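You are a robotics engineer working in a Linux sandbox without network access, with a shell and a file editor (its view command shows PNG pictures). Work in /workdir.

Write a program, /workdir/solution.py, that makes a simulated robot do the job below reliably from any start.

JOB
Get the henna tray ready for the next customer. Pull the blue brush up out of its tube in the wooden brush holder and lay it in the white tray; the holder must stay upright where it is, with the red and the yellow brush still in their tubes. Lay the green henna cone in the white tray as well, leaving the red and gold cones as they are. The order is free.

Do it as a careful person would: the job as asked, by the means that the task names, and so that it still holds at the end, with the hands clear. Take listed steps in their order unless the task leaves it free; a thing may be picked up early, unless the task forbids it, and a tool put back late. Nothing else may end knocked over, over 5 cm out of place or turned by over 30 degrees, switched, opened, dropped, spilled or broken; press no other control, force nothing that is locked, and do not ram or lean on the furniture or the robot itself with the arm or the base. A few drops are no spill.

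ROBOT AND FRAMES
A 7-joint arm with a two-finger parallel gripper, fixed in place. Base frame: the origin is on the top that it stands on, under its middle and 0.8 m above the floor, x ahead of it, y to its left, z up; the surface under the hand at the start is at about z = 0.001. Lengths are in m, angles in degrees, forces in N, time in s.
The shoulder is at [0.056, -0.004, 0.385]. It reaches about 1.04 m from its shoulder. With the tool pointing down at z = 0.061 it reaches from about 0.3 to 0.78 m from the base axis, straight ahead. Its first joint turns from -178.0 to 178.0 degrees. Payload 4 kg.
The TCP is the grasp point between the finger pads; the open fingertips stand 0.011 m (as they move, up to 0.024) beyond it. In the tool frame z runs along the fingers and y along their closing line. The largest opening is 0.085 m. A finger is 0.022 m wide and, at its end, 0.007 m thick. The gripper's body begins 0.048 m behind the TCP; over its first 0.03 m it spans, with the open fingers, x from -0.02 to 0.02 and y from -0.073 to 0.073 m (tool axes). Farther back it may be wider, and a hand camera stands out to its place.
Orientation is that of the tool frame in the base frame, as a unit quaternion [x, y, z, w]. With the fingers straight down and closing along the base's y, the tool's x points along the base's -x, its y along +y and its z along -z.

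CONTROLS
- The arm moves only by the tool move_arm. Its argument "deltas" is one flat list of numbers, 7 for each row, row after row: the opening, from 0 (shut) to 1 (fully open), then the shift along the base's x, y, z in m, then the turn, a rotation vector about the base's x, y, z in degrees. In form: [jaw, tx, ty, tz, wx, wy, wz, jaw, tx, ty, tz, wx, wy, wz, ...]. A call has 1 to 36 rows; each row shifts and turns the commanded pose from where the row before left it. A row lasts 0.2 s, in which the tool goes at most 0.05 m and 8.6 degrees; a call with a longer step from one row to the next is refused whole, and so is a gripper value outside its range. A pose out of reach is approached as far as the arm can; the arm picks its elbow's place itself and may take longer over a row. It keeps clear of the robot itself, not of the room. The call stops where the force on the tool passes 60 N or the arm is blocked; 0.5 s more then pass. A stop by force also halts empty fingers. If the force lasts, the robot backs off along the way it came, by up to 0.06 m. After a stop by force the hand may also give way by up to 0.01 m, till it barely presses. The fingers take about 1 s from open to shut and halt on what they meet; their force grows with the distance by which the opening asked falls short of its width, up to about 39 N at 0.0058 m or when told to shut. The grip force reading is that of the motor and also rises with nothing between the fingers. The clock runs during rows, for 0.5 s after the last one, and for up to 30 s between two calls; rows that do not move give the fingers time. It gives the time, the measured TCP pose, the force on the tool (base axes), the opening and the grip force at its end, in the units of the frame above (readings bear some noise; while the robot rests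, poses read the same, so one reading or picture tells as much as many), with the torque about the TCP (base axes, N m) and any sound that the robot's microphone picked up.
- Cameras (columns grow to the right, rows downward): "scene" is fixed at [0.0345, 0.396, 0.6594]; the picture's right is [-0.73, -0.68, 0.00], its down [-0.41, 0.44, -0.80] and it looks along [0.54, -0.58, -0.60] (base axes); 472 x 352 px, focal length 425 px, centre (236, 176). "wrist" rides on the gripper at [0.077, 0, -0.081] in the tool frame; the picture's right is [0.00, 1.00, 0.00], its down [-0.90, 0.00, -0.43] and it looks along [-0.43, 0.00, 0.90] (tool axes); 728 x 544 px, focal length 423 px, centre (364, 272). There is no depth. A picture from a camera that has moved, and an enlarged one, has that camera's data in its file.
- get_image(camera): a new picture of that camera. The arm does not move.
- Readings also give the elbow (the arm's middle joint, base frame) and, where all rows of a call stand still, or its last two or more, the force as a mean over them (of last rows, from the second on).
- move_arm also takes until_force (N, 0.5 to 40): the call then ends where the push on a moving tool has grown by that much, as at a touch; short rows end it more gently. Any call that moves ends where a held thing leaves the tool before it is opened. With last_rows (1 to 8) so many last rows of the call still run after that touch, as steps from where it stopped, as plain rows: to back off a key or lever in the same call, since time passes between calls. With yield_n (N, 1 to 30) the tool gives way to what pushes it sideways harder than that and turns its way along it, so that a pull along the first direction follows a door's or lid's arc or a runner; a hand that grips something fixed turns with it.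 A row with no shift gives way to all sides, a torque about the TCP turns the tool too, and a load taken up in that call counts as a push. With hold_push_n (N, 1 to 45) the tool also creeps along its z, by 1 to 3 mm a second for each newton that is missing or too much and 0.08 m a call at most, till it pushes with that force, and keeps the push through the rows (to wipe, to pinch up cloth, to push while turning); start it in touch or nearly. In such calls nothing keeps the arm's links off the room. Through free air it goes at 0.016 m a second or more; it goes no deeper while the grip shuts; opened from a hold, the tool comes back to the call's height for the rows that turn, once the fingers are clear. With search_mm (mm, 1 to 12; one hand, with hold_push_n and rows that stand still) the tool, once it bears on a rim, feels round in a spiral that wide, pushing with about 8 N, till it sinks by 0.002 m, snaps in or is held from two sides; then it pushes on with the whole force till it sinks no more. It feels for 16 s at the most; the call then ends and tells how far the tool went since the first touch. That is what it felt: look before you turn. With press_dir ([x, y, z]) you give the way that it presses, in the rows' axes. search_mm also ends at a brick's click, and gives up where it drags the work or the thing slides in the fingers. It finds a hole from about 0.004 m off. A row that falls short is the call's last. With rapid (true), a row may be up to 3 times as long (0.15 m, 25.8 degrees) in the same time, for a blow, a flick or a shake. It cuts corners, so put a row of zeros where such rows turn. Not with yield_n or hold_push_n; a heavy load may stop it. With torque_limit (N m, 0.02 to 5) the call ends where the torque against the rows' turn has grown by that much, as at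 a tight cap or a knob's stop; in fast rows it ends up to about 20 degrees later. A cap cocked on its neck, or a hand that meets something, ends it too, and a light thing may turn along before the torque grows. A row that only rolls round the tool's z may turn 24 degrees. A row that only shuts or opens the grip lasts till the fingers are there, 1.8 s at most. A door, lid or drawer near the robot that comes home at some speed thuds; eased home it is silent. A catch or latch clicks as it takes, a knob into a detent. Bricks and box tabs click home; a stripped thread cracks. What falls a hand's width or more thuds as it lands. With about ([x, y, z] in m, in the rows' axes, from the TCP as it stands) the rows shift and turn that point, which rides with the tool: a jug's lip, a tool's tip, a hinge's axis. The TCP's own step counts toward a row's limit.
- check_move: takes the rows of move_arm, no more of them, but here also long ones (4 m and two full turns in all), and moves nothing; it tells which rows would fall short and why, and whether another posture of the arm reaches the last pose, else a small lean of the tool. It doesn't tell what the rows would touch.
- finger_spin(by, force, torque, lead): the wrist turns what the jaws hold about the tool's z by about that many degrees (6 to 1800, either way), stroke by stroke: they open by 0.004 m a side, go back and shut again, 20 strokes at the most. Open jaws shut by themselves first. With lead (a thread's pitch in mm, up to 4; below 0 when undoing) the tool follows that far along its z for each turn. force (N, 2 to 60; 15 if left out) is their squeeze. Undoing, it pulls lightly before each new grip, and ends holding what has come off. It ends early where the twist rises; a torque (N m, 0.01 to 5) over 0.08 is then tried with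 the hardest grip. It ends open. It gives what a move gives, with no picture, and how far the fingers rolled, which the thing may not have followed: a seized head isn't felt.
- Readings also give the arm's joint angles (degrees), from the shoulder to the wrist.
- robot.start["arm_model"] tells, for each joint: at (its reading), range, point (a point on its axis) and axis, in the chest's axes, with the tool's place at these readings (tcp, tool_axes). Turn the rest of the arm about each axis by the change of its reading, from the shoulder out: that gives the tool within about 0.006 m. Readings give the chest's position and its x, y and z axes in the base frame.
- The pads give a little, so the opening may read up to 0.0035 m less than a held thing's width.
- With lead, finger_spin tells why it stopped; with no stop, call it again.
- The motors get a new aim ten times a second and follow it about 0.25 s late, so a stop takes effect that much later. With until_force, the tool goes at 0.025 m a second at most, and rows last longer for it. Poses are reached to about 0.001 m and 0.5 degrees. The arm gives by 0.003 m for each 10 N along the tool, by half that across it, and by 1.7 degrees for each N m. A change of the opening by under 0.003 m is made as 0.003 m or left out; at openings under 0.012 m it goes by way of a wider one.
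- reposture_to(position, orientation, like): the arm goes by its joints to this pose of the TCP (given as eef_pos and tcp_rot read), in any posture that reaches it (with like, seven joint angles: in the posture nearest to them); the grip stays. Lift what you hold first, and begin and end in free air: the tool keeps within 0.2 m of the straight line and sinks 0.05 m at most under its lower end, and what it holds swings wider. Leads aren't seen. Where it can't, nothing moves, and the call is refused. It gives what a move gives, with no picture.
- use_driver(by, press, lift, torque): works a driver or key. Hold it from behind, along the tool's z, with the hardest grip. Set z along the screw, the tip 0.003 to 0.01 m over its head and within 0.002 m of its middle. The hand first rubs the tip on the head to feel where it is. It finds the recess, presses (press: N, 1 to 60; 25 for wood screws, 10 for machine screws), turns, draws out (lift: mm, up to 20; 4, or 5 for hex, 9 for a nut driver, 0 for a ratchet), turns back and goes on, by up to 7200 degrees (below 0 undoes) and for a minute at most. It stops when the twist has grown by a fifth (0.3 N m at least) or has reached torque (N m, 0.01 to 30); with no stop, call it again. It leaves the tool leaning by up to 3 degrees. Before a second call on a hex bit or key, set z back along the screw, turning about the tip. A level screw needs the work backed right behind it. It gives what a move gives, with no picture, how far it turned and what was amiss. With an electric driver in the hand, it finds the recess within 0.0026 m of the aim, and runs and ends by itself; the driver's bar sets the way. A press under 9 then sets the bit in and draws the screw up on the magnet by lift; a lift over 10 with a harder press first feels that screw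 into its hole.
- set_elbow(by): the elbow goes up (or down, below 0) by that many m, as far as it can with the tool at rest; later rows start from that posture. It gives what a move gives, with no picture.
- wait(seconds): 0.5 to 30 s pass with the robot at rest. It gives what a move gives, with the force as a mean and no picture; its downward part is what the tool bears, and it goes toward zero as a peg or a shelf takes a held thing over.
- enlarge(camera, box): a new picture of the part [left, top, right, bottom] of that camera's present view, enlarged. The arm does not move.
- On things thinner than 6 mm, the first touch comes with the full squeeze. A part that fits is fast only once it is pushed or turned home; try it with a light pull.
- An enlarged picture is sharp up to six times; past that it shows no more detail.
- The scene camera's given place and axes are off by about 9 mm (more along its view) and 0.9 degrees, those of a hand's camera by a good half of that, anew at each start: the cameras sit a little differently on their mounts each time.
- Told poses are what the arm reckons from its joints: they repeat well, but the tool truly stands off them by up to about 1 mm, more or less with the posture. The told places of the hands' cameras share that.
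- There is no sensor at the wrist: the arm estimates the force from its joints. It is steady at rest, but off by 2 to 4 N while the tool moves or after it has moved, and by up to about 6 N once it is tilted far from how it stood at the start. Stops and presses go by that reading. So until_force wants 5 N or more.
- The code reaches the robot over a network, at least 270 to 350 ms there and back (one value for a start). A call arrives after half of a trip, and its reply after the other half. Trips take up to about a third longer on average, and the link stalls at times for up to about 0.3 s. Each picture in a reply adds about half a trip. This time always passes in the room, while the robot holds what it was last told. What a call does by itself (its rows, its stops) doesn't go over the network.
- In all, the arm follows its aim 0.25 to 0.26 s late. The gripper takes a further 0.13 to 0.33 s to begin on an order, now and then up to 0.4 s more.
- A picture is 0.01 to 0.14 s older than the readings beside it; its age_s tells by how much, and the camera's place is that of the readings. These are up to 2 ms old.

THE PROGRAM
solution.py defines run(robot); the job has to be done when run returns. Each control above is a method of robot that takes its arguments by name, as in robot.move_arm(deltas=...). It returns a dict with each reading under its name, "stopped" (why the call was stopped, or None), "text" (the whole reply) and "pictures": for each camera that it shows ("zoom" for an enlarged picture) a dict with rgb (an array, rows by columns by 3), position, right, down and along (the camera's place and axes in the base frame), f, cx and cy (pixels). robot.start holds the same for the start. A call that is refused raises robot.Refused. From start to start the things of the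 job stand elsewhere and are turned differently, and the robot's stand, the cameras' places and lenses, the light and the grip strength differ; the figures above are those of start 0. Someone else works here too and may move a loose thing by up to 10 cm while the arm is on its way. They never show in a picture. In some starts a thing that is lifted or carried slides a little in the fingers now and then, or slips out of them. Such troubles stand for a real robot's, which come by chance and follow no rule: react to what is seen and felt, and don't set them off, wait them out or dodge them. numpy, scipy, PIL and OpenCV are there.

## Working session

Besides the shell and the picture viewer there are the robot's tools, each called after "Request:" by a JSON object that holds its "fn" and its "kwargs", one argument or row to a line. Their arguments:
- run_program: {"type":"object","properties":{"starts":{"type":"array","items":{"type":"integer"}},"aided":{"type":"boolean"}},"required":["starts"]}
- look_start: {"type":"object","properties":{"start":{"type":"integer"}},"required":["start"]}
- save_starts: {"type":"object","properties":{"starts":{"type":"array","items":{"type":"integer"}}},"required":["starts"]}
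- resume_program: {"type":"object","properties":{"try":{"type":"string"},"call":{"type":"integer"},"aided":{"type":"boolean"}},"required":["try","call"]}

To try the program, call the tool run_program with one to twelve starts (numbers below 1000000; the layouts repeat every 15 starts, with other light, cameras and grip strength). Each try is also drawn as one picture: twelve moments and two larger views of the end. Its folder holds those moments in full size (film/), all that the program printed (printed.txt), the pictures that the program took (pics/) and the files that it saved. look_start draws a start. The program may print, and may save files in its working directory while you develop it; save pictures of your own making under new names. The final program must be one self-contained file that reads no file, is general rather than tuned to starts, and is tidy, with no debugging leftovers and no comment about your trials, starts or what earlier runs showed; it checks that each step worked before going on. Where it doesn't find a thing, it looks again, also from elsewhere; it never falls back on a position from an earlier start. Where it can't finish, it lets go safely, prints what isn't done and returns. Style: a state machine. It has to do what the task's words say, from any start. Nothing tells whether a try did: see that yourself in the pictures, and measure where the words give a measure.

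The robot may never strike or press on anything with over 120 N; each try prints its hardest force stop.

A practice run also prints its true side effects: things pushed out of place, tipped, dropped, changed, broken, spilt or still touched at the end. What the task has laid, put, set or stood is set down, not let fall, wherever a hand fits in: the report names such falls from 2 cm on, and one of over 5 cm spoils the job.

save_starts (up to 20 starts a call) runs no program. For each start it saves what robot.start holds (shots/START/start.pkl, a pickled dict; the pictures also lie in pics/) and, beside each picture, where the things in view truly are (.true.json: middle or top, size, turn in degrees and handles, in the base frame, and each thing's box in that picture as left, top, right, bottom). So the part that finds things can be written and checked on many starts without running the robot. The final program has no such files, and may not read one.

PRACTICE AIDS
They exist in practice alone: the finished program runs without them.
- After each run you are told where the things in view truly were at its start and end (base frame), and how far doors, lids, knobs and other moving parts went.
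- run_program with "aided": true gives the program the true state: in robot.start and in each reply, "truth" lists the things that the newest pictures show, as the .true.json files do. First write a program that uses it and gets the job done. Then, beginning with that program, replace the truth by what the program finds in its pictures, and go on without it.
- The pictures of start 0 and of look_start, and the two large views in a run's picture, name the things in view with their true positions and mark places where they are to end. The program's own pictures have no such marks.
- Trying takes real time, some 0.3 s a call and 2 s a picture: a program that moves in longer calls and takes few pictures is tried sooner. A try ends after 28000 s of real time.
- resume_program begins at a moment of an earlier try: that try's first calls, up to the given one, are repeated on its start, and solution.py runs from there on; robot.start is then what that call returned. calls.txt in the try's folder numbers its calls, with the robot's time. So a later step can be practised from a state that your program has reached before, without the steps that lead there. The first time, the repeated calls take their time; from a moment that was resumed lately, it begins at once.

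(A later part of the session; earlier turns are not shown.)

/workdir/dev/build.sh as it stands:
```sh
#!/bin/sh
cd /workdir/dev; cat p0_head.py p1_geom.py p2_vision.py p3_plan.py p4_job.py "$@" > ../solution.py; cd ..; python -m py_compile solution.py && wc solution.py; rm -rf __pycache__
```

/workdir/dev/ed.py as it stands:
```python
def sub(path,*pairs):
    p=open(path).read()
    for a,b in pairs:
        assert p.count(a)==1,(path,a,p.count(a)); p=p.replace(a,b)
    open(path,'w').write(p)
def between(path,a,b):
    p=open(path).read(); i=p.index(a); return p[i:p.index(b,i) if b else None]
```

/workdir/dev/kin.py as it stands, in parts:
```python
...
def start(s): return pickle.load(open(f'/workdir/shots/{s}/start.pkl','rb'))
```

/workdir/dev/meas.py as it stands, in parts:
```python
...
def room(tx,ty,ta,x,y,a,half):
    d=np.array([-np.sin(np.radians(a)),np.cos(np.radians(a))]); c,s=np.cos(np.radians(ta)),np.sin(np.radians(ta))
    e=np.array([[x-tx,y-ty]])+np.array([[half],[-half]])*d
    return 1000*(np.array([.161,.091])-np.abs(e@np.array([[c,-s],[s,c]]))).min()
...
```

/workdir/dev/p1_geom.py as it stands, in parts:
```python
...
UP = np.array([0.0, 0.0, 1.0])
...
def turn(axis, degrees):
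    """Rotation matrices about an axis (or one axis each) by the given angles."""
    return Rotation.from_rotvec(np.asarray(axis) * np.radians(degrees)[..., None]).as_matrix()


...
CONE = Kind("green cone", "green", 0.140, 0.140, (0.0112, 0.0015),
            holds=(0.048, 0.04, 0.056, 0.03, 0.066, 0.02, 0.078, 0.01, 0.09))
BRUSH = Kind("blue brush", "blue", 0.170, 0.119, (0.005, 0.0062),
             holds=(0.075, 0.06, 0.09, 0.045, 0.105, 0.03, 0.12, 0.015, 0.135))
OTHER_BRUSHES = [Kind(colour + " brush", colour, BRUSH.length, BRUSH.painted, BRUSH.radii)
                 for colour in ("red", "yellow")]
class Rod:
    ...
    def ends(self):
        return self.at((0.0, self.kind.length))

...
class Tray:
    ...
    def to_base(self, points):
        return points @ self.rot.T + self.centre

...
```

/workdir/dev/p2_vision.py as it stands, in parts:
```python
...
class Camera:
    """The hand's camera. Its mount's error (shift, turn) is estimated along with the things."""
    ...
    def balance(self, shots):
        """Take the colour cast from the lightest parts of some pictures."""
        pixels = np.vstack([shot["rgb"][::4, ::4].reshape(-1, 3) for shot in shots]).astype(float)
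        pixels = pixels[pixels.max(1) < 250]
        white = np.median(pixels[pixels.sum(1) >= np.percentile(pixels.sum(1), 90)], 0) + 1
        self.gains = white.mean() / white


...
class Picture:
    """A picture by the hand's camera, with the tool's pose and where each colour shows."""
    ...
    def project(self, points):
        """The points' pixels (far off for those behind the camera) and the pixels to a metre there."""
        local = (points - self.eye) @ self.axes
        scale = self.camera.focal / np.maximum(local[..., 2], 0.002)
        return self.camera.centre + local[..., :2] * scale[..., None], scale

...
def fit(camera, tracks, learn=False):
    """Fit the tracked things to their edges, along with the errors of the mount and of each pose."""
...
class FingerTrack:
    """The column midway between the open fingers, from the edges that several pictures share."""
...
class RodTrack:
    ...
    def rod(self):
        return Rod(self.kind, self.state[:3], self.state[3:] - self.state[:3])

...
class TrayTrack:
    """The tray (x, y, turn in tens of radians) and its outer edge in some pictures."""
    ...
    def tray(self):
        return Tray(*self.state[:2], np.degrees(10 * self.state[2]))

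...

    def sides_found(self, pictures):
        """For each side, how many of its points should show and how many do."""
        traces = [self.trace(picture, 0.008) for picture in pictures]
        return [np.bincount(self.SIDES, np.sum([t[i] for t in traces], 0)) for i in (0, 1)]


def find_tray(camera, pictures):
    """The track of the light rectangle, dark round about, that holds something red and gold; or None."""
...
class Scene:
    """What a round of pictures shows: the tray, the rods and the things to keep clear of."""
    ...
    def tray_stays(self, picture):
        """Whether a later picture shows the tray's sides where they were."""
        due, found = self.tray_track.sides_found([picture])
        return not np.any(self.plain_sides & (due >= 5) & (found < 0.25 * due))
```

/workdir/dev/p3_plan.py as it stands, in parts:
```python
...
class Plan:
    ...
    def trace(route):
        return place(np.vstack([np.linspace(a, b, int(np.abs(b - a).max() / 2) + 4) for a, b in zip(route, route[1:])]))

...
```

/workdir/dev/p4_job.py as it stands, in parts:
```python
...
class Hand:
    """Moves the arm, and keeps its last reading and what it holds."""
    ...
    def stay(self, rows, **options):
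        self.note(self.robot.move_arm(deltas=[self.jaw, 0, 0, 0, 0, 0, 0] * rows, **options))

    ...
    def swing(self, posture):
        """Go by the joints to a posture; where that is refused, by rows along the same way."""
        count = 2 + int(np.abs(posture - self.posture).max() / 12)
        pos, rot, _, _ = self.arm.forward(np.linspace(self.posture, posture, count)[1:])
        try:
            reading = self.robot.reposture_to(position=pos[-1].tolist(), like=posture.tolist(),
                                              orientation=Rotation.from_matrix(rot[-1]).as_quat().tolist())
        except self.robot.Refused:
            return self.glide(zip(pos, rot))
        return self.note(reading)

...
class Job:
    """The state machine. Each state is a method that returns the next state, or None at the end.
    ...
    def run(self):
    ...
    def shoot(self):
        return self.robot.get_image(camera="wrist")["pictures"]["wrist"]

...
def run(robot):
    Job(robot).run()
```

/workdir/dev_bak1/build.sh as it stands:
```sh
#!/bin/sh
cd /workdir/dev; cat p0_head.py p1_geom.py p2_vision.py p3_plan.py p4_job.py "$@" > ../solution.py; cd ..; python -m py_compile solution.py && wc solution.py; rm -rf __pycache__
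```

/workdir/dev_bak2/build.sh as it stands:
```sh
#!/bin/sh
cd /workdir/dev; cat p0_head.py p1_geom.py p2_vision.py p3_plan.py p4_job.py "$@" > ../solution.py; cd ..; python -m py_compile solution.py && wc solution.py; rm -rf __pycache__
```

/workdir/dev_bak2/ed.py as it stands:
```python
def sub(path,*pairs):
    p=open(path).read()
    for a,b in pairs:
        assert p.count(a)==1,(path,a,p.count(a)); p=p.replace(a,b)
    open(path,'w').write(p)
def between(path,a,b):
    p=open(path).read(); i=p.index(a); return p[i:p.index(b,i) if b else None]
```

```bash
cd /workdir; ls runs/019_start1006/pics | grep png | tr '\n' ' '; cat runs/019_start1006/pics/004_wrist.json; echo; cat runs/019_start1006/calls.txt | tr '\n' ';' | sed 's/ s / /g; s/reposture_to/R/g; s/move_arm/M/g; s/get_image/I/g'
```

```text
000_scene.png 000_wrist.png 004_wrist.png 006_wrist.png 009_wrist.png 015_wrist.png 017_wrist.png 023_wrist.png 025_wrist.png 028_wrist.png 034_wrist.png 036_wrist.png 039_wrist.png 043_wrist.png 050_wrist.png 060_wrist.png 062_wrist.png 065_wrist.png 073_wrist.png 076_wrist.png 082_wrist.png 084_wrist.png 086_wrist.png 092_wrist.png 095_wrist.png 097_wrist.png 101_wrist.png 109_wrist.png 113_wrist.png 116_wrist.png 121_wrist.png 128_wrist.png 131_wrist.png 137_wrist.png 139_wrist.png 141_wrist.png {"position": [0.6105, -0.1988, 0.5696], "right": [0.0028, -0.9989, -0.0486], "down": [-0.997, -0.0065, 0.0766], "along": [-0.0768, 0.0483, -0.9959], "f": 423.4, "cx": 364.0, "cy": 272.0, "age_s": 0.024}
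1 1.2 M;2 8.5 R;3 8.9 I;4 11.0 R;5 11.3 I;6 14.0 R;7 14.4 I;8 23.2 M;9 27.8 R;10 29.4 M;11 29.8 I;12 33.3 M;13 33.6 I;14 36.8 M;15 41.3 R;16 43.4 M;17 43.7 I;18 46.4 R;19 46.8 I;20 49.6 R;21 50.0 I;22 61.1 M;23 65.2 R;24 66.8 M;25 67.1 I;26 70.5 M;27 70.9 I;28 74.3 M;29 74.6 I;30 77.4 M;31 80.8 M;32 81.2 I;33 84.5 R;34 85.9 R;35 87.6 R;36 89.9 R;37 90.9 M;38 91.3 I;39 93.5 M;40 96.1 R;41 98.0 R;42 100.0 R;43 101.9 R;44 103.7 R;45 104.0 I;46 106.6 R;47 106.9 I;48 110.0 R;49 110.4 I;50 120.6 R;51 122.6 R;52 124.5 R;53 127.2 R;54 128.2 M;55 128.6 I;56 134.2 M;57 134.6 I;58 136.6 M;59 138.6 M;60 144.1 R;61 146.1 M;62 146.4 I;63 148.5 R;64 148.9 I;65 151.6 R;66 151.9 I;67 162.6 M;68 166.2 R;69 168.0 M;70 168.3 I;71 171.2 M;72 171.6 I;73 174.3 M;74 174.7 I;75 177.3 M;76 181.7 M;77 182.1 I;78 185.2 R;79 188.6 R;80 192.2 R;81 195.7 R;82 198.7 R;83 200.0 M;84 200.4 I;85 202.6 M;86 210.6 R;87 210.9 I;88 213.4 R;89 213.8 I;90 215.8 R;91 217.2 R;92 218.7 R;93 220.3 R;94 220.7 I;95 228.0 R;96 231.0 R;97 233.8 R;98 236.1 R;99 237.1 M;100 237.4 I;101 243.9 M;102 244.3 I;103 246.3 M;104 248.4 M;105 255.9 R;106 258.2 M;107 258.5 I;108 260.8 R;109 261.1 I;110 263.8 R;111 264.1 I;
```

```bash
cd /workdir; cat > dev/un.py <<'EOF'
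import pickle,glob,json,sys
for f in ('p1_geom','p2_vision','p3_plan'): exec(open(f'dev/{f}.py').read())
np.set_printoptions(precision=3,suppress=True,linewidth=170)
def shots_of(run):
    out=[]
    for f in sorted(glob.glob(run+'/pics/*_wrist.png')):
        s=json.load(open(f[:-3]+'json')); s['rgb']=cv2.imread(f)[:,:,::-1].copy(); out.append(s)
    return out[1:]
def first_scene(start,shots):
    cam=Camera(pickle.load(open(f'shots/{start}/start.pkl','rb')))
    cam.balance(shots); fit(cam,[FingerTrack(cam,shots)],True)
    P=[Picture(cam,s,0.085) for s in shots]
    return cam,P,Scene(cam,P,find_tray(cam,P),(CONE,BRUSH,*OTHER_BRUSHES),True)
EOF
cat > /tmp/t.py <<'EOF'
exec(open('dev/un.py').read())
S=shots_of('runs/019_start1006'); cam,P,sc=first_scene(1006,S[:3]); print(sc.tray.pose,sc.plain_sides,sc.tray_track.sides_found(P))
ims=[]
for i,w in ((12,0.019),(16,0.019),(25,0.011),(29,0.011)):
    p=Picture(cam,S[i],w); print(i,p.pos,sc.tray_track.sides_found([p]),sc.tray_stays(p))
    im=S[i]['rgb'][:,:,::-1].copy(); due,found,(pts,px,ac)=sc.tray_track.trace(p,0.008)
    for q,d,f in zip(p.project(sc.tray.to_base(TrayTrack.POINTS))[0],due,found):
        if np.abs(q).max()<2000: cv2.circle(im,tuple(q.astype(int)),4,(0,255,0) if f else (0,0,255) if d else (255,0,0),-1)
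    ims.append(im)
cv2.imwrite('dev/sheet.png',np.vstack([np.hstack(ims[:2]),np.hstack(ims[2:])]))
EOF
python /tmp/t.py
```

```text
[  0.768  -0.127 116.742] [False False  True  True] [array([12., 43., 61., 36.]), array([ 8., 31., 61., 35.])]
12 [ 0.725 -0.12   0.113] [array([ 0.,  7., 10.,  0.]), array([0., 3., 0., 0.])] False
16 [ 0.703 -0.083  0.114] [array([0., 8., 9., 0.]), array([0., 7., 0., 0.])] False
25 [ 0.755 -0.044  0.126] [array([ 0., 15., 18.,  0.]), array([ 0., 11.,  0.,  0.])] False
29 [ 0.754 -0.047  0.138] [array([12., 15., 18.,  0.]), array([ 0., 12.,  0.,  0.])] False
```

View /workdir/dev/sheet.png

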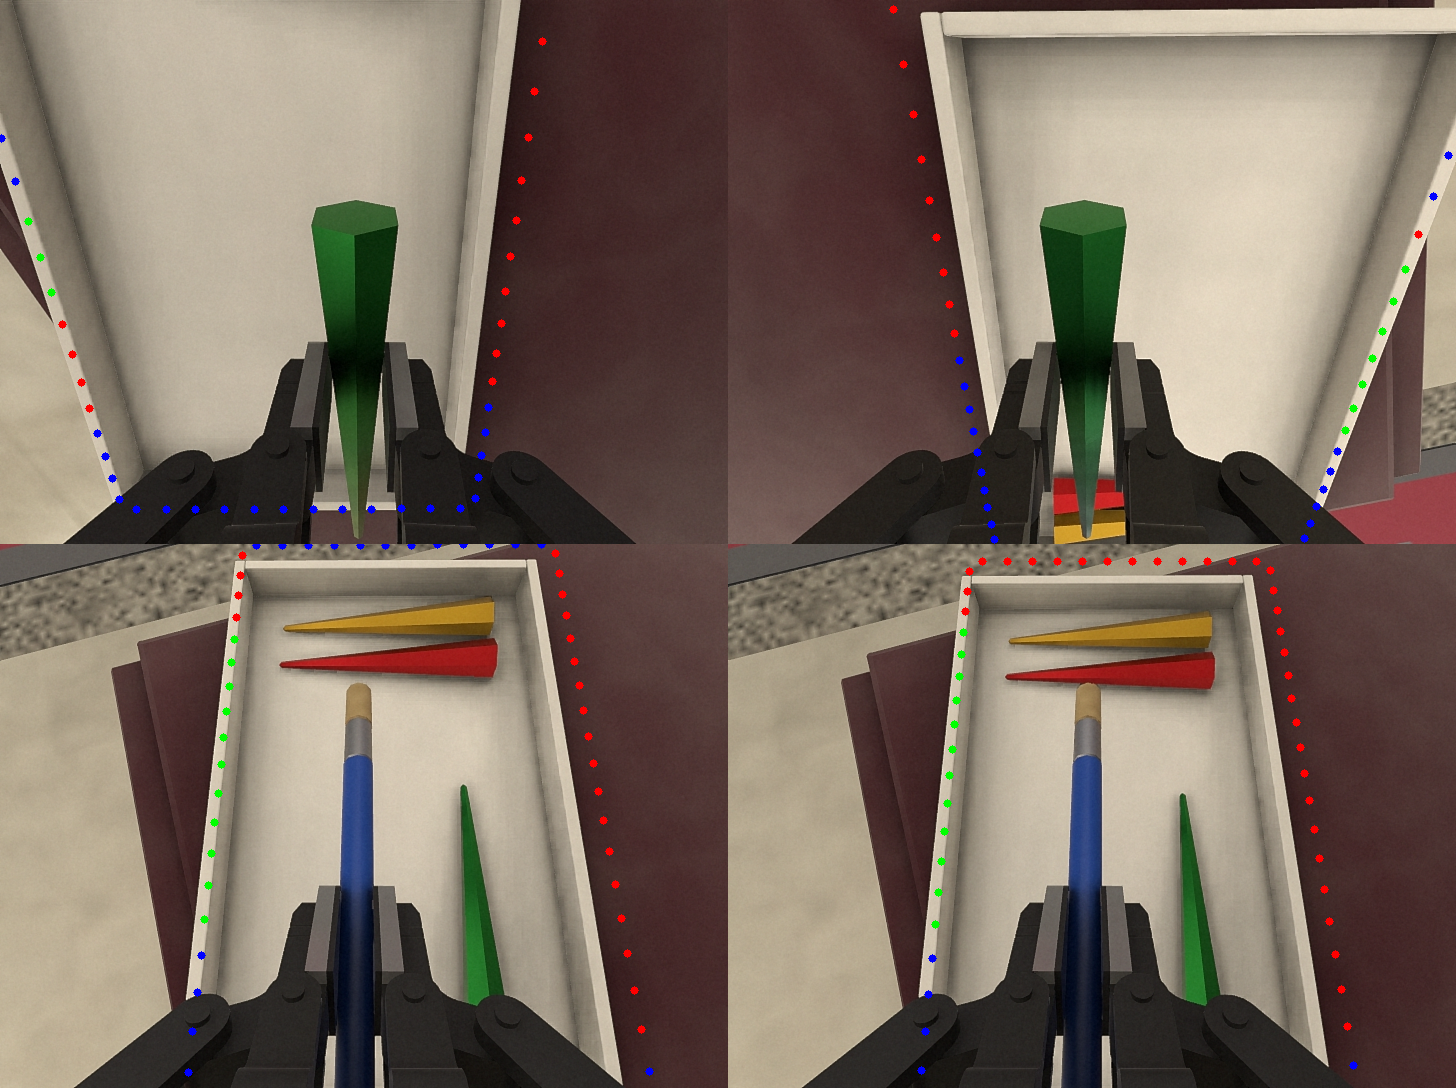

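```bash
cd /workdir; python - <<'EOF'
exec(open('dev/ed.py').read())
sub('dev/p2_vision.py',
("    def sides_found(self, pictures):","    def sides_found(self, pictures, slack=0.008):"),
("traces = [self.trace(picture, 0.008) for picture in pictures]","traces = [self.trace(picture, slack) for picture in pictures]"),
("        due, found = self.tray_track.sides_found([picture])\n","        due, found = np.max([self.tray_track.sides_found([picture], slack) for slack in (0.008, 0.018)], 0)\n"))
EOF
cat > /tmp/t2.py <<'EOF'
exec(open('dev/un.py').read())
from multiprocessing import Pool
def one(run):
    S=shots_of(run); st=int(run.split('start')[1]); f=f'shots/{st}/start.pkl'
    import os
    if not os.path.exists(f): return run+' none'
    cam,P,sc=first_scene(st,S[:3]); out=[run+' '+str(sc.tray.pose)+' mount '+str(cam.error*1000)]
    for i,s in enumerate(S):
        p=Picture(cam,s,0.015)
        if 0.095<p.pos[2]<0.16 and sc.tray.room(p.pos)>0:
            ok=sc.tray_stays(p); s0=sc.tray_track.state.copy(); hit=0
            for a in range(0,360,30):
                sc.tray_track.state=s0+0.05*turn(UP,a)[:,0]; hit+=not sc.tray_stays(p)
            sc.tray_track.state=s0
            out.append('   %d stays %s; 5 cm shifts noticed %d/12'%(i,ok,hit))
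    return '\n'.join(out)
with Pool(2) as pool:
    for o in pool.map(one,sorted(glob.glob('runs/019_*'))): print(o)
EOF
echo
```

```text
(no output)
```

Request:
{"fn": "save_starts", "kwargs": {
  "starts": [1005,1007,1008,1009,1010,1011,1012,1014,1015,1016]
}}

```text
shots/1005: start.pkl, pics/000_scene.true.json, pics/000_wrist.true.json
shots/1007: start.pkl, pics/000_scene.true.json, pics/000_wrist.true.json
shots/1008: start.pkl, pics/000_scene.true.json, pics/000_wrist.true.json
shots/1009: start.pkl, pics/000_scene.true.json, pics/000_wrist.true.json
shots/1010: start.pkl, pics/000_scene.true.json, pics/000_wrist.true.json
shots/1011: start.pkl, pics/000_scene.true.json, pics/000_wrist.true.json
shots/1012: start.pkl, pics/000_scene.true.json, pics/000_wrist.true.json
shots/1014: start.pkl, pics/000_scene.true.json, pics/000_wrist.true.json
shots/1015: start.pkl, pics/000_scene.true.json, pics/000_wrist.true.json
shots/1016: start.pkl, pics/000_scene.true.json, pics/000_wrist.true.json
```

```bash
cd /workdir; export OMP_NUM_THREADS=1 OPENBLAS_NUM_THREADS=1; time python /tmp/t2.py; python - <<'EOF'
exec(open('dev/un.py').read())
S=shots_of('runs/019_start1013'); ims=[cv2.resize(s['rgb'][:,:,::-1],(400,300),interpolation=cv2.INTER_AREA) for s in S[13:29]]
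cv2.imwrite('dev/sheet.png',np.vstack([np.hstack(ims[i:i+4]) for i in range(0,16,4)]))
EOF
```

```text
runs/019_start1005 [ 0.783 -0.164 78.821] mount [-1.275 -0.742  2.23  -1.876  0.197  7.145]
   7 stays True; 5 cm shifts noticed 10/12
   16 stays True; 5 cm shifts noticed 6/12
runs/019_start1006 [  0.768  -0.127 116.742] mount [ 1.351  1.855  0.037 -0.966 -0.293  0.001]
   12 stays True; 5 cm shifts noticed 9/12
   16 stays True; 5 cm shifts noticed 10/12
   25 stays True; 5 cm shifts noticed 8/12
   29 stays True; 5 cm shifts noticed 9/12
runs/019_start1007 [ 0.764 -0.166 46.898] mount [-0.438 -2.207 -1.506 -2.92   0.635 -6.952]
   7 stays True; 5 cm shifts noticed 9/12
   16 stays True; 5 cm shifts noticed 10/12
runs/019_start1008 [ 0.662 -0.096 78.25 ] mount [ 1.635 -2.908 -4.187  2.637 -1.635  4.175]
   12 stays True; 5 cm shifts noticed 10/12
   21 stays True; 5 cm shifts noticed 10/12
runs/019_start1009 [ 0.667 -0.173 41.112] mount [-0.468 -1.362 -0.073 -2.943  0.801  6.385]
   7 stays True; 5 cm shifts noticed 10/12
   16 stays True; 5 cm shifts noticed 9/12
runs/019_start1010 [  0.735  -0.162 137.041] mount [-0.016 -0.78   3.073  4.384 -8.331  0.152]
   7 stays True; 5 cm shifts noticed 9/12
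   16 stays True; 5 cm shifts noticed 9/12
runs/019_start1011 [ 0.692 -0.119 35.651] mount [-3.514  4.273  5.143 -4.212  0.92   1.283]
   7 stays True; 5 cm shifts noticed 11/12
   8 stays True; 5 cm shifts noticed 11/12
   17 stays True; 5 cm shifts noticed 11/12
runs/019_start1012 [  0.67   -0.222 134.09 ] mount [ 0.125 -0.894  2.411 -4.103 -0.681 -0.157]
   7 stays True; 5 cm shifts noticed 8/12
   16 stays True; 5 cm shifts noticed 9/12
runs/019_start1013 [ 0.756 -0.186 66.685] mount [ 0.113 -3.615  1.021  3.598 -4.419  2.292]
   26 stays True; 5 cm shifts noticed 9/12
   42 stays True; 5 cm shifts noticed 10/12
   43 stays True; 5 cm shifts noticed 8/12
runs/019_start1014 [  0.701  -0.236 101.984] mount [-0.973  2.801  3.797 -1.752  0.496  0.288]
   7 stays True; 5 cm shifts noticed 10/12
   16 stays True; 5 cm shifts noticed 8/12
runs/019_start1015 [  0.575  -0.225 135.08 ] mount [-2.983 -0.92   1.693  0.8    2.435 -2.61 ]
   7 stays True; 5 cm shifts noticed 10/12
   16 stays True; 5 cm shifts noticed 10/12
runs/019_start1016 [ 0.746 -0.129 79.957] mount [-3.301 -0.127 -1.733  0.231 -0.931 -2.543]
   7 stays True; 5 cm shifts noticed 10/12
   16 stays True; 5 cm shifts noticed 10/12
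real	0m46.842s
user	1m30.117s
sys	0m0.849s
```

View /workdir/dev/sheet.png

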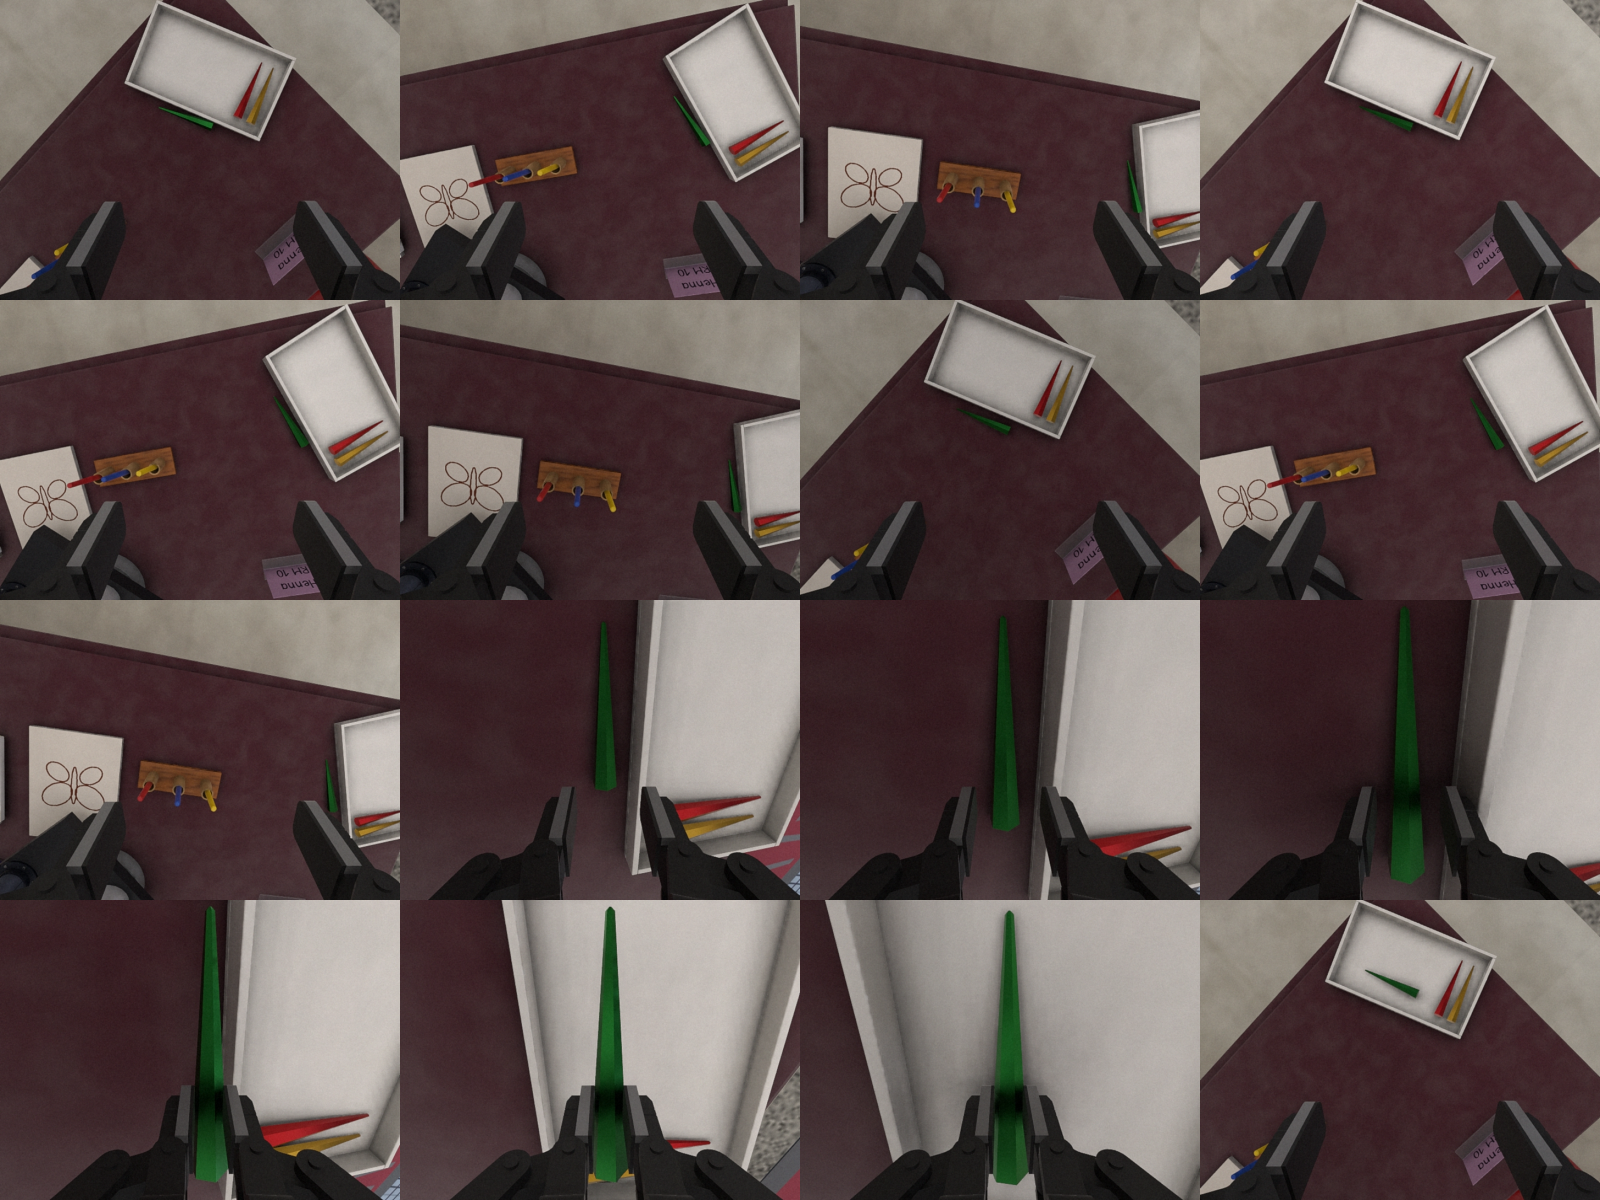

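```bash
cd /workdir; cat > dev/x_spy.py <<'EOF'

_note = Hand.note; _drag = Job.drag
def drag(self):
    def look(tag):
        r = self.robot.get_image(camera='wrist')
        print(tag, self.hand.pos, [(t['name'][-4:], t.get('centre', t.get('top')), t['yaw']) for t in r['truth'] if t['name'] == 'henna cone tray' or t['name'] == 'henna cone' and t['centre'][1] > -0.24])
    print('PLAN', self.plan.pos, self.plan.rot.T.ravel(), self.plan.leave, self.plan.cost, self.scene.tracks[self.kind].rod.ends().ravel())
    def note(hand, reading):
        ok = _note(hand, reading)
        if hand.pos[2] < 0.14: look(str(reading['contact_force']))
        return ok
    Hand.note = note
    try: return _drag(self)
    finally: Hand.note = _note
Job.drag = drag
Job.approach = lambda self: print('GRASP', self.plan.cost, self.opening)
EOF
dev/build.sh p5_dev.py x_spy.py
```

```text
 1492  8966 74169 solution.py
```

Request:
{"fn": "resume_program", "kwargs": {
  "try": "019_start1013",
  "call": 43,
  "aided": true
}}

```text
start 1013: the program ran to its end; ended at 199 s after 50 calls; force stops 0; side effects: none; picture: runs/022_start1013/film.png
truly, at the start (base frame, m): blue dye brush middle [0.349, 0.123, 0.097], turned -45.0 degrees; henna cone tray top [0.756, -0.186, 0.006], turned 67.0 degrees; henna cone middle [0.443, -0.062, 0.01], turned 161.0 degrees; red dye brush middle [0.303, 0.169, 0.097], turned -45.0 degrees; yellow dye brush middle [0.395, 0.077, 0.097], turned -45.0 degrees; brush stand middle [0.344, 0.117, 0.037], turned -45.0 degrees; henna cone middle [0.716, -0.281, 0.016], turned 66.0 degrees; henna cone tray middle [0.756, -0.186, 0.015], turned 67.0 degrees; henna cone middle [0.702, -0.31, 0.016], turned 67.0 degrees; price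 stand middle [0.351, -0.37, 0.05], turned 135.0 degrees
truly, at the end (base frame, m): blue dye brush middle [0.349, 0.123, 0.097], turned -45.0 degrees; henna cone tray top [0.758, -0.187, 0.006], turned 67.0 degrees; henna cone middle [0.625, -0.112, 0.003], turned -35.0 degrees; red dye brush middle [0.303, 0.169, 0.097], turned -45.0 degrees; yellow dye brush middle [0.395, 0.077, 0.097], turned -45.0 degrees; brush stand middle [0.344, 0.117, 0.037], turned -45.0 degrees
PLAN [ 0.6485 -0.1478  0.0395] [ 0.5    0.866  0.     0.866 -0.5    0.     0.     0.    -1.   ] [-0.026  0.015  0.   ] 2.772475242250127 [ 0.6319 -0.1948  0.0115  0.6785 -0.0631  0.0018]
[-1.8, 1.0, -1.5] [ 0.6484 -0.1469  0.119 ] [('tray', [0.756, -0.186, 0.006], 67.0), ('cone', [0.657, -0.13, 0.01], 158.0), ('tray', [0.756, -0.186, 0.015], 67.0)]
[-1.0, 1.5, 1.0] [ 0.6474 -0.148   0.052 ] [('tray', [0.756, -0.186, 0.006], 67.0), ('cone', [0.657, -0.13, 0.01], 158.0), ('tray', [0.756, -0.186, 0.015], 67.0)]
[-0.9, 1.7, 1.4] [ 0.6494 -0.1484  0.0402] [('tray', [0.758, -0.186, 0.006], 67.0), ('cone', [0.658, -0.13, 0.01], 157.0), ('tray', [0.758, -0.186, 0.015], 67.0)]
[-0.2, 1.0, 6.7] [ 0.6508 -0.1491  0.0401] [('tray', [0.758, -0.187, 0.006], 67.0), ('cone', [0.659, -0.131, 0.009], 157.0), ('tray', [0.758, -0.187, 0.015], 67.0)]
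[-0.5, 0.1, -0.5] [ 0.6231 -0.1324  0.026 ] [('tray', [0.758, -0.187, 0.006], 67.0), ('cone', [0.644, -0.124, 0.003], -33.0), ('tray', [0.758, -0.187, 0.015], 67.0)]
[-1.0, 0.4, -1.0] [ 0.6234 -0.1326  0.1067] [('tray', [0.758, -0.187, 0.006], 67.0), ('cone', [0.644, -0.124, 0.003], -33.0), ('tray', [0.758, -0.187, 0.015], 67.0)]
PLAN [ 0.6257 -0.1692  0.0435] [ 0.866 -0.5    0.    -0.5   -0.866  0.     0.     0.    -1.   ] [-0.026  0.015  0.   ] 0.41114670326172953 [ 0.6168 -0.187   0.0114  0.679  -0.062   0.0015]
[-0.4, 0.2, -0.4] [ 0.6264 -0.1691  0.1235] [('tray', [0.758, -0.187, 0.006], 67.0), ('cone', [0.644, -0.124, 0.003], -33.0), ('tray', [0.758, -0.187, 0.015], 67.0)]
[0.4, 0.6, -0.2] [ 0.6248 -0.1686  0.0553] [('tray', [0.758, -0.187, 0.006], 67.0), ('cone', [0.644, -0.124, 0.003], -33.0), ('tray', [0.758, -0.187, 0.015], 67.0)]
[-1.7, 2.1, -1.2] [ 0.6251 -0.1691  0.0413] [('tray', [0.758, -0.187, 0.006], 67.0), ('cone', [0.644, -0.124, 0.003], -33.0), ('tray', [0.758, -0.187, 0.015], 67.0)]
[-5.2, 3.2, 7.1] [ 0.6255 -0.1693  0.0413] [('tray', [0.758, -0.187, 0.006], 67.0), ('cone', [0.644, -0.124, 0.003], -33.0), ('tray', [0.758, -0.187, 0.015], 67.0)]
[5.3, -1.6, 6.3] [ 0.6039 -0.1561  0.0414] [('tray', [0.758, -0.187, 0.006], 67.0), ('cone', [0.625, -0.112, 0.003], -34.0), ('tray', [0.758, -0.187, 0.015], 67.0)]
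[0.1, 0.3, -0.8] [ 0.5993 -0.1541  0.1146] [('tray', [0.758, -0.187, 0.006], 67.0), ('cone', [0.625, -0.112, 0.003], -35.0), ('tray', [0.758, -0.187, 0.015], 67.0)]
GRASP 0.6487919214195881 0.044399999999999995
```

```bash
cd /workdir; dev/build.sh; awk 'length>120' solution.py; diff solution_019.bak solution.py; grep -n "pickle\|truth\|open(\|_spy\|Spy" solution.py; tail -4 solution.py
```

```text
 1433  8631 70882 solution.py
648c648
<     def sides_found(self, pictures):
---
>     def sides_found(self, pictures, slack=0.008):
650c650
<         traces = [self.trace(picture, 0.008) for picture in pictures]
---
>         traces = [self.trace(picture, slack) for picture in pictures]
793c793
<         due, found = self.tray_track.sides_found([picture])
---
>         due, found = np.max([self.tray_track.sides_found([picture], slack) for slack in (0.008, 0.018)], 0)


def run(robot):
    Job(robot).run()
```

Request:
{"fn": "run_program", "kwargs": {
  "starts": [2007,2008,2009,2010,2011,2012,2013,2014,2015,2016,2017,2018]
}}

```text
start 2007: the program ran to its end; ended at 142 s after 64 calls; force stops 0; side effects: none; picture: runs/023_start2007/film.png
truly, at the start (base frame, m): blue dye brush middle [0.344, 0.274, 0.097], turned -45.0 degrees; henna cone tray top [0.694, -0.178, 0.006], turned -99.0 degrees; henna cone middle [0.373, 0.041, 0.01], turned 140.0 degrees; red dye brush middle [0.298, 0.32, 0.097], turned -45.0 degrees; yellow dye brush middle [0.39, 0.228, 0.097], turned -45.0 degrees; brush stand middle [0.339, 0.269, 0.037], turned -45.0 degrees; price stand middle [0.347, -0.219, 0.05], turned 135.0 degrees
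truly, at the end (base frame, m): blue dye brush middle [0.715, -0.211, 0.011], turned 155.0 degrees; henna cone tray top [0.694, -0.178, 0.006], turned -99.0 degrees; henna cone middle [0.654, -0.2, 0.016], turned -9.0 degrees; red dye brush middle [0.298, 0.32, 0.097], turned -45.0 degrees; yellow dye brush middle [0.39, 0.228, 0.097], turned -45.0 degrees; brush stand middle [0.339, 0.269, 0.037], turned -45.0 degrees
Done: the green cone and the blue brush lie in the tray.

start 2008: the program ran to its end; ended at 147 s after 67 calls; force stops 0; side effects: none; picture: runs/023_start2008/film.png
truly, at the start (base frame, m): blue dye brush middle [0.361, 0.258, 0.097], turned -45.0 degrees; henna cone tray top [0.708, -0.172, 0.006], turned -99.0 degrees; henna cone middle [0.423, 0.01, 0.01], turned 12.0 degrees; red dye brush middle [0.315, 0.303, 0.097], turned -45.0 degrees; yellow dye brush middle [0.407, 0.212, 0.097], turned -45.0 degrees; brush stand middle [0.356, 0.252, 0.037], turned -45.0 degrees
truly, at the end (base frame, m): blue dye brush middle [0.724, -0.218, 0.011], turned 154.0 degrees; henna cone tray top [0.708, -0.172, 0.006], turned -99.0 degrees; henna cone middle [0.666, -0.192, 0.016], turned -10.0 degrees; red dye brush middle [0.315, 0.304, 0.097], turned -45.0 degrees; yellow dye brush middle [0.407, 0.212, 0.097], turned -45.0 degrees; brush stand middle [0.356, 0.252, 0.037], turned -45.0 degrees
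carry: the blue brush sits differently in the fingers
Done: the green cone and the blue brush lie in the tray.

start 2009: the program ran to its end; ended at 289 s after 124 calls; force stops 0; side effects: none; picture: runs/023_start2009/film.png
truly, at the start (base frame, m): blue dye brush middle [0.254, 0.294, 0.097], turned -45.0 degrees; henna cone tray top [0.621, -0.133, 0.006], turned 177.0 degrees; henna cone middle [0.339, 0.122, 0.01], turned 75.0 degrees; red dye brush middle [0.208, 0.34, 0.097], turned -45.0 degrees; yellow dye brush middle [0.3, 0.248, 0.097], turned -45.0 degrees; brush stand middle [0.249, 0.288, 0.037], turned -45.0 degrees; henna cone tray middle [0.621, -0.133, 0.015], turned 177.0 degrees; price stand middle [0.256, -0.199, 0.05], turned 135.0 degrees; henna cone middle [0.724, -0.137, 0.016], turned 176.0 degrees; henna cone middle [0.756, -0.14, 0.016], turned 178.0 degrees
truly, at the end (base frame, m): blue dye brush middle [0.594, -0.108, 0.011], turned 87.0 degrees; henna cone tray top [0.621, -0.133, 0.006], turned 177.0 degrees; henna cone middle [0.59, -0.168, 0.016], turned -94.0 degrees; red dye brush middle [0.208, 0.339, 0.097], turned -45.0 degrees; yellow dye brush middle [0.3, 0.248, 0.097], turned -45.0 degrees; brush stand middle [0.249, 0.288, 0.037], turned -45.0 degrees
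lift: the blue brush slipped out of the fingers
carry: the blue brush slipped out of the fingers
carry: the blue brush slipped out of the fingers
Done: the green cone and the blue brush lie in the tray.

start 2010: the program ran to its end; ended at 136 s after 61 calls; force stops 0; side effects: none; picture: runs/023_start2010/film.png
truly, at the start (base frame, m): blue dye brush middle [0.484, 0.135, 0.097], turned -45.0 degrees; henna cone tray top [0.782, -0.168, 0.006], turned 78.0 degrees; henna cone middle [0.577, 0.017, 0.01], turned -63.0 degrees; red dye brush middle [0.438, 0.181, 0.097], turned -45.0 degrees; yellow dye brush middle [0.53, 0.089, 0.097], turned -45.0 degrees; brush stand middle [0.479, 0.129, 0.037], turned -45.0 degrees; butterfly design book middle [0.259, 0.264, 0.007], turned 136.0 degrees
truly, at the end (base frame, m): blue dye brush middle [0.815, -0.147, 0.011], turned 145.0 degrees; henna cone tray top [0.782, -0.168, 0.006], turned 78.0 degrees; henna cone middle [0.757, -0.116, 0.016], turned -11.0 degrees; red dye brush middle [0.438, 0.181, 0.097], turned -45.0 degrees; yellow dye brush middle [0.53, 0.089, 0.097], turned -45.0 degrees; brush stand middle [0.479, 0.129, 0.037], turned -45.0 degrees
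Done: the green cone and the blue brush lie in the tray.

start 2011: the program ran to its end; ended at 188 s after 79 calls; force stops 0; side effects: none; picture: runs/023_start2011/film.png
truly, at the start (base frame, m): blue dye brush middle [0.46, 0.234, 0.097], turned -45.0 degrees; henna cone tray top [0.774, -0.125, 0.006], turned 117.0 degrees; henna cone middle [0.465, 0.115, 0.01], turned -139.0 degrees; red dye brush middle [0.415, 0.28, 0.097], turned -45.0 degrees; yellow dye brush middle [0.506, 0.188, 0.097], turned -45.0 degrees; brush stand middle [0.455, 0.229, 0.037], turned -45.0 degrees; price stand middle [0.462, -0.259, 0.05], turned 135.0 degrees; henna cone middle [0.822, -0.217, 0.016], turned 116.0 degrees; henna cone tray middle [0.774, -0.125, 0.015], turned 117.0 degrees
truly, at the end (base frame, m): blue dye brush middle [0.779, -0.084, 0.011], turned 26.0 degrees; henna cone tray top [0.774, -0.125, 0.006], turned 117.0 degrees; henna cone middle [0.714, -0.088, 0.016], turned -153.0 degrees; red dye brush middle [0.415, 0.28, 0.097], turned -45.0 degrees; yellow dye brush middle [0.506, 0.188, 0.097], turned -45.0 degrees; brush stand middle [0.455, 0.229, 0.037], turned -45.0 degrees
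approach: the green cone does not show where it was seen before
Done: the green cone and the blue brush lie in the tray.

start 2012: the program ran to its end; ended at 133 s after 61 calls; force stops 0; side effects: none; picture: runs/023_start2012/film.png
truly, at the start (base frame, m): blue dye brush middle [0.448, 0.171, 0.097], turned -45.0 degrees; henna cone tray top [0.767, -0.168, 0.006], turned 47.0 degrees; henna cone middle [0.655, 0.011, 0.01], turned 136.0 degrees; red dye brush middle [0.402, 0.217, 0.097], turned -45.0 degrees; yellow dye brush middle [0.494, 0.125, 0.097], turned -45.0 degrees; brush stand middle [0.443, 0.165, 0.037], turned -45.0 degrees; butterfly design book middle [0.223, 0.3, 0.007], turned 136.0 degrees
truly, at the end (base frame, m): blue dye brush middle [0.814, -0.178, 0.011], turned 136.0 degrees; henna cone tray top [0.766, -0.168, 0.006], turned 47.0 degrees; henna cone middle [0.762, -0.126, 0.016], turned 138.0 degrees; red dye brush middle [0.402, 0.216, 0.097], turned -45.0 degrees; yellow dye brush middle [0.494, 0.124, 0.097], turned -45.0 degrees; brush stand middle [0.442, 0.165, 0.037], turned -45.0 degrees
Done: the green cone and the blue brush lie in the tray.

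start 2013: the program ran to its end; ended at 214 s after 100 calls; force stops 0; side effects: none; picture: runs/023_start2013/film.png
truly, at the start (base frame, m): blue dye brush middle [0.34, 0.185, 0.097], turned -45.0 degrees; henna cone tray top [0.663, -0.095, 0.006], turned 78.0 degrees; henna cone middle [0.488, 0.166, 0.01], turned 65.0 degrees; red dye brush middle [0.294, 0.231, 0.097], turned -45.0 degrees; yellow dye brush middle [0.386, 0.139, 0.097], turned -45.0 degrees; brush stand middle [0.335, 0.18, 0.037], turned -45.0 degrees; butterfly design book middle [0.116, 0.314, 0.007], turned 136.0 degrees
truly, at the end (base frame, m): blue dye brush middle [0.69, -0.078, 0.011], turned -12.0 degrees; henna cone tray top [0.663, -0.095, 0.006], turned 78.0 degrees; henna cone middle [0.633, -0.057, 0.016], turned -12.0 degrees; red dye brush middle [0.294, 0.231, 0.097], turned -45.0 degrees; yellow dye brush middle [0.386, 0.139, 0.097], turned -45.0 degrees; brush stand middle [0.335, 0.18, 0.037], turned -45.0 degrees
approach: the green cone does not show where it was seen before
lift: the green cone slipped out of the fingers
carry: the blue brush sits differently in the fingers
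Done: the green cone and the blue brush lie in the tray.

start 2014: the program ran to its end; ended at 147 s after 62 calls; force stops 0; side effects: none; picture: runs/023_start2014/film.png
truly, at the start (base frame, m): blue dye brush middle [0.482, 0.137, 0.097], turned -45.0 degrees; henna cone tray top [0.668, -0.174, 0.006], turned -139.0 degrees; henna cone middle [0.589, 0.128, 0.01], turned -148.0 degrees; red dye brush middle [0.436, 0.183, 0.097], turned -45.0 degrees; yellow dye brush middle [0.528, 0.091, 0.097], turned -45.0 degrees; brush stand middle [0.477, 0.132, 0.037], turned -45.0 degrees; henna cone tray middle [0.668, -0.174, 0.015], turned -139.0 degrees; henna cone middle [0.745, -0.105, 0.016], turned -140.0 degrees; henna cone middle [0.769, -0.085, 0.016], turned -138.0 degrees
truly, at the end (base frame, m): blue dye brush middle [0.659, -0.216, 0.011], turned 138.0 degrees; henna cone tray top [0.667, -0.174, 0.006], turned -139.0 degrees; henna cone middle [0.612, -0.178, 0.016], turned 133.0 degrees; red dye brush middle [0.436, 0.183, 0.097], turned -45.0 degrees; yellow dye brush middle [0.528, 0.091, 0.097], turned -45.0 degrees; brush stand middle [0.477, 0.132, 0.037], turned -45.0 degrees
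Done: the green cone and the blue brush lie in the tray.

start 2015: the program ran to its end; ended at 183 s after 82 calls; force stops 0; side effects: none; picture: runs/023_start2015/film.png
truly, at the start (base frame, m): blue dye brush middle [0.471, 0.147, 0.097], turned -45.0 degrees; henna cone tray top [0.738, -0.164, 0.006], turned -43.0 degrees; henna cone middle [0.464, -0.023, 0.01], turned -71.0 degrees; red dye brush middle [0.425, 0.193, 0.097], turned -45.0 degrees; yellow dye brush middle [0.517, 0.101, 0.097], turned -45.0 degrees; brush stand middle [0.466, 0.142, 0.037], turned -45.0 degrees; price stand middle [0.473, -0.346, 0.05], turned 135.0 degrees; henna cone middle [0.64, -0.072, 0.016], turned -42.0 degrees; henna cone middle [0.662, -0.094, 0.016], turned -44.0 degrees; henna cone tray middle [0.738, -0.164, 0.015], turned -43.0 degrees
truly, at the end (base frame, m): blue dye brush middle [0.784, -0.156, 0.011], turned 63.0 degrees; henna cone tray top [0.738, -0.164, 0.006], turned -43.0 degrees; henna cone middle [0.736, -0.21, 0.016], turned 47.0 degrees; red dye brush middle [0.425, 0.193, 0.097], turned -45.0 degrees; yellow dye brush middle [0.517, 0.101, 0.097], turned -45.0 degrees; brush stand middle [0.466, 0.142, 0.037], turned -45.0 degrees
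lift: the blue brush slipped out of the fingers
Done: the green cone and the blue brush lie in the tray.

start 2016: the program ran to its end; ended at 153 s after 71 calls; force stops 0; side effects: none; picture: runs/023_start2016/film.png
truly, at the start (base frame, m): blue dye brush middle [0.455, 0.163, 0.097], turned -45.0 degrees; henna cone tray top [0.69, -0.119, 0.006], turned 36.0 degrees; henna cone middle [0.412, -0.045, 0.01], turned -145.0 degrees; red dye brush middle [0.41, 0.209, 0.097], turned -45.0 degrees; yellow dye brush middle [0.501, 0.117, 0.097], turned -45.0 degrees; brush stand middle [0.45, 0.158, 0.037], turned -45.0 degrees; henna cone middle [0.607, -0.18, 0.016], turned 35.0 degrees
truly, at the end (base frame, m): blue dye brush middle [0.722, -0.122, 0.011], turned 123.0 degrees; henna cone tray top [0.69, -0.119, 0.006], turned 36.0 degrees; henna cone middle [0.693, -0.067, 0.016], turned -54.0 degrees; red dye brush middle [0.409, 0.209, 0.097], turned -45.0 degrees; yellow dye brush middle [0.501, 0.117, 0.097], turned -45.0 degrees; brush stand middle [0.45, 0.158, 0.037], turned -45.0 degrees
lower: the blue brush is not down on the tray's floor
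Done: the green cone and the blue brush lie in the tray.

start 2017: the program ran to its end; ended at 141 s after 64 calls; force stops 0; side effects: none; picture: runs/023_start2017/film.png
truly, at the start (base frame, m): blue dye brush middle [0.423, 0.195, 0.097], turned -45.0 degrees; henna cone tray top [0.673, -0.224, 0.006], turned -46.0 degrees; henna cone middle [0.618, 0.157, 0.01], turned 75.0 degrees; red dye brush middle [0.377, 0.241, 0.097], turned -45.0 degrees; yellow dye brush middle [0.469, 0.149, 0.097], turned -45.0 degrees; brush stand middle [0.418, 0.19, 0.037], turned -45.0 degrees; butterfly design book middle [0.199, 0.325, 0.007], turned 136.0 degrees
truly, at the end (base frame, m): blue dye brush middle [0.707, -0.244, 0.011], turned 26.0 degrees; henna cone tray top [0.673, -0.224, 0.006], turned -46.0 degrees; henna cone middle [0.661, -0.274, 0.014], turned 39.0 degrees; red dye brush middle [0.377, 0.241, 0.097], turned -45.0 degrees; yellow dye brush middle [0.469, 0.149, 0.097], turned -45.0 degrees; brush stand middle [0.418, 0.19, 0.037], turned -45.0 degrees
Done: the green cone and the blue brush lie in the tray.

start 2018: the program ran to its end; ended at 167 s after 78 calls; force stops 0; side effects: none; picture: runs/023_start2018/film.png
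truly, at the start (base frame, m): blue dye brush middle [0.349, 0.122, 0.097], turned -45.0 degrees; henna cone tray top [0.756, -0.186, 0.006], turned 67.0 degrees; henna cone middle [0.443, -0.062, 0.01], turned 161.0 degrees; red dye brush middle [0.303, 0.168, 0.097], turned -45.0 degrees; yellow dye brush middle [0.395, 0.077, 0.097], turned -45.0 degrees; brush stand middle [0.344, 0.117, 0.037], turned -45.0 degrees
truly, at the end (base frame, m): blue dye brush middle [0.807, -0.16, 0.011], turned -38.0 degrees; henna cone tray top [0.756, -0.186, 0.006], turned 67.0 degrees; henna cone middle [0.731, -0.146, 0.016], turned 156.0 degrees; red dye brush middle [0.303, 0.168, 0.097], turned -45.0 degrees; yellow dye brush middle [0.395, 0.077, 0.097], turned -45.0 degrees; brush stand middle [0.344, 0.117, 0.037], turned -45.0 degrees
approach: the green cone does not show where it was seen before
Done: the green cone and the blue brush lie in the tray.
```

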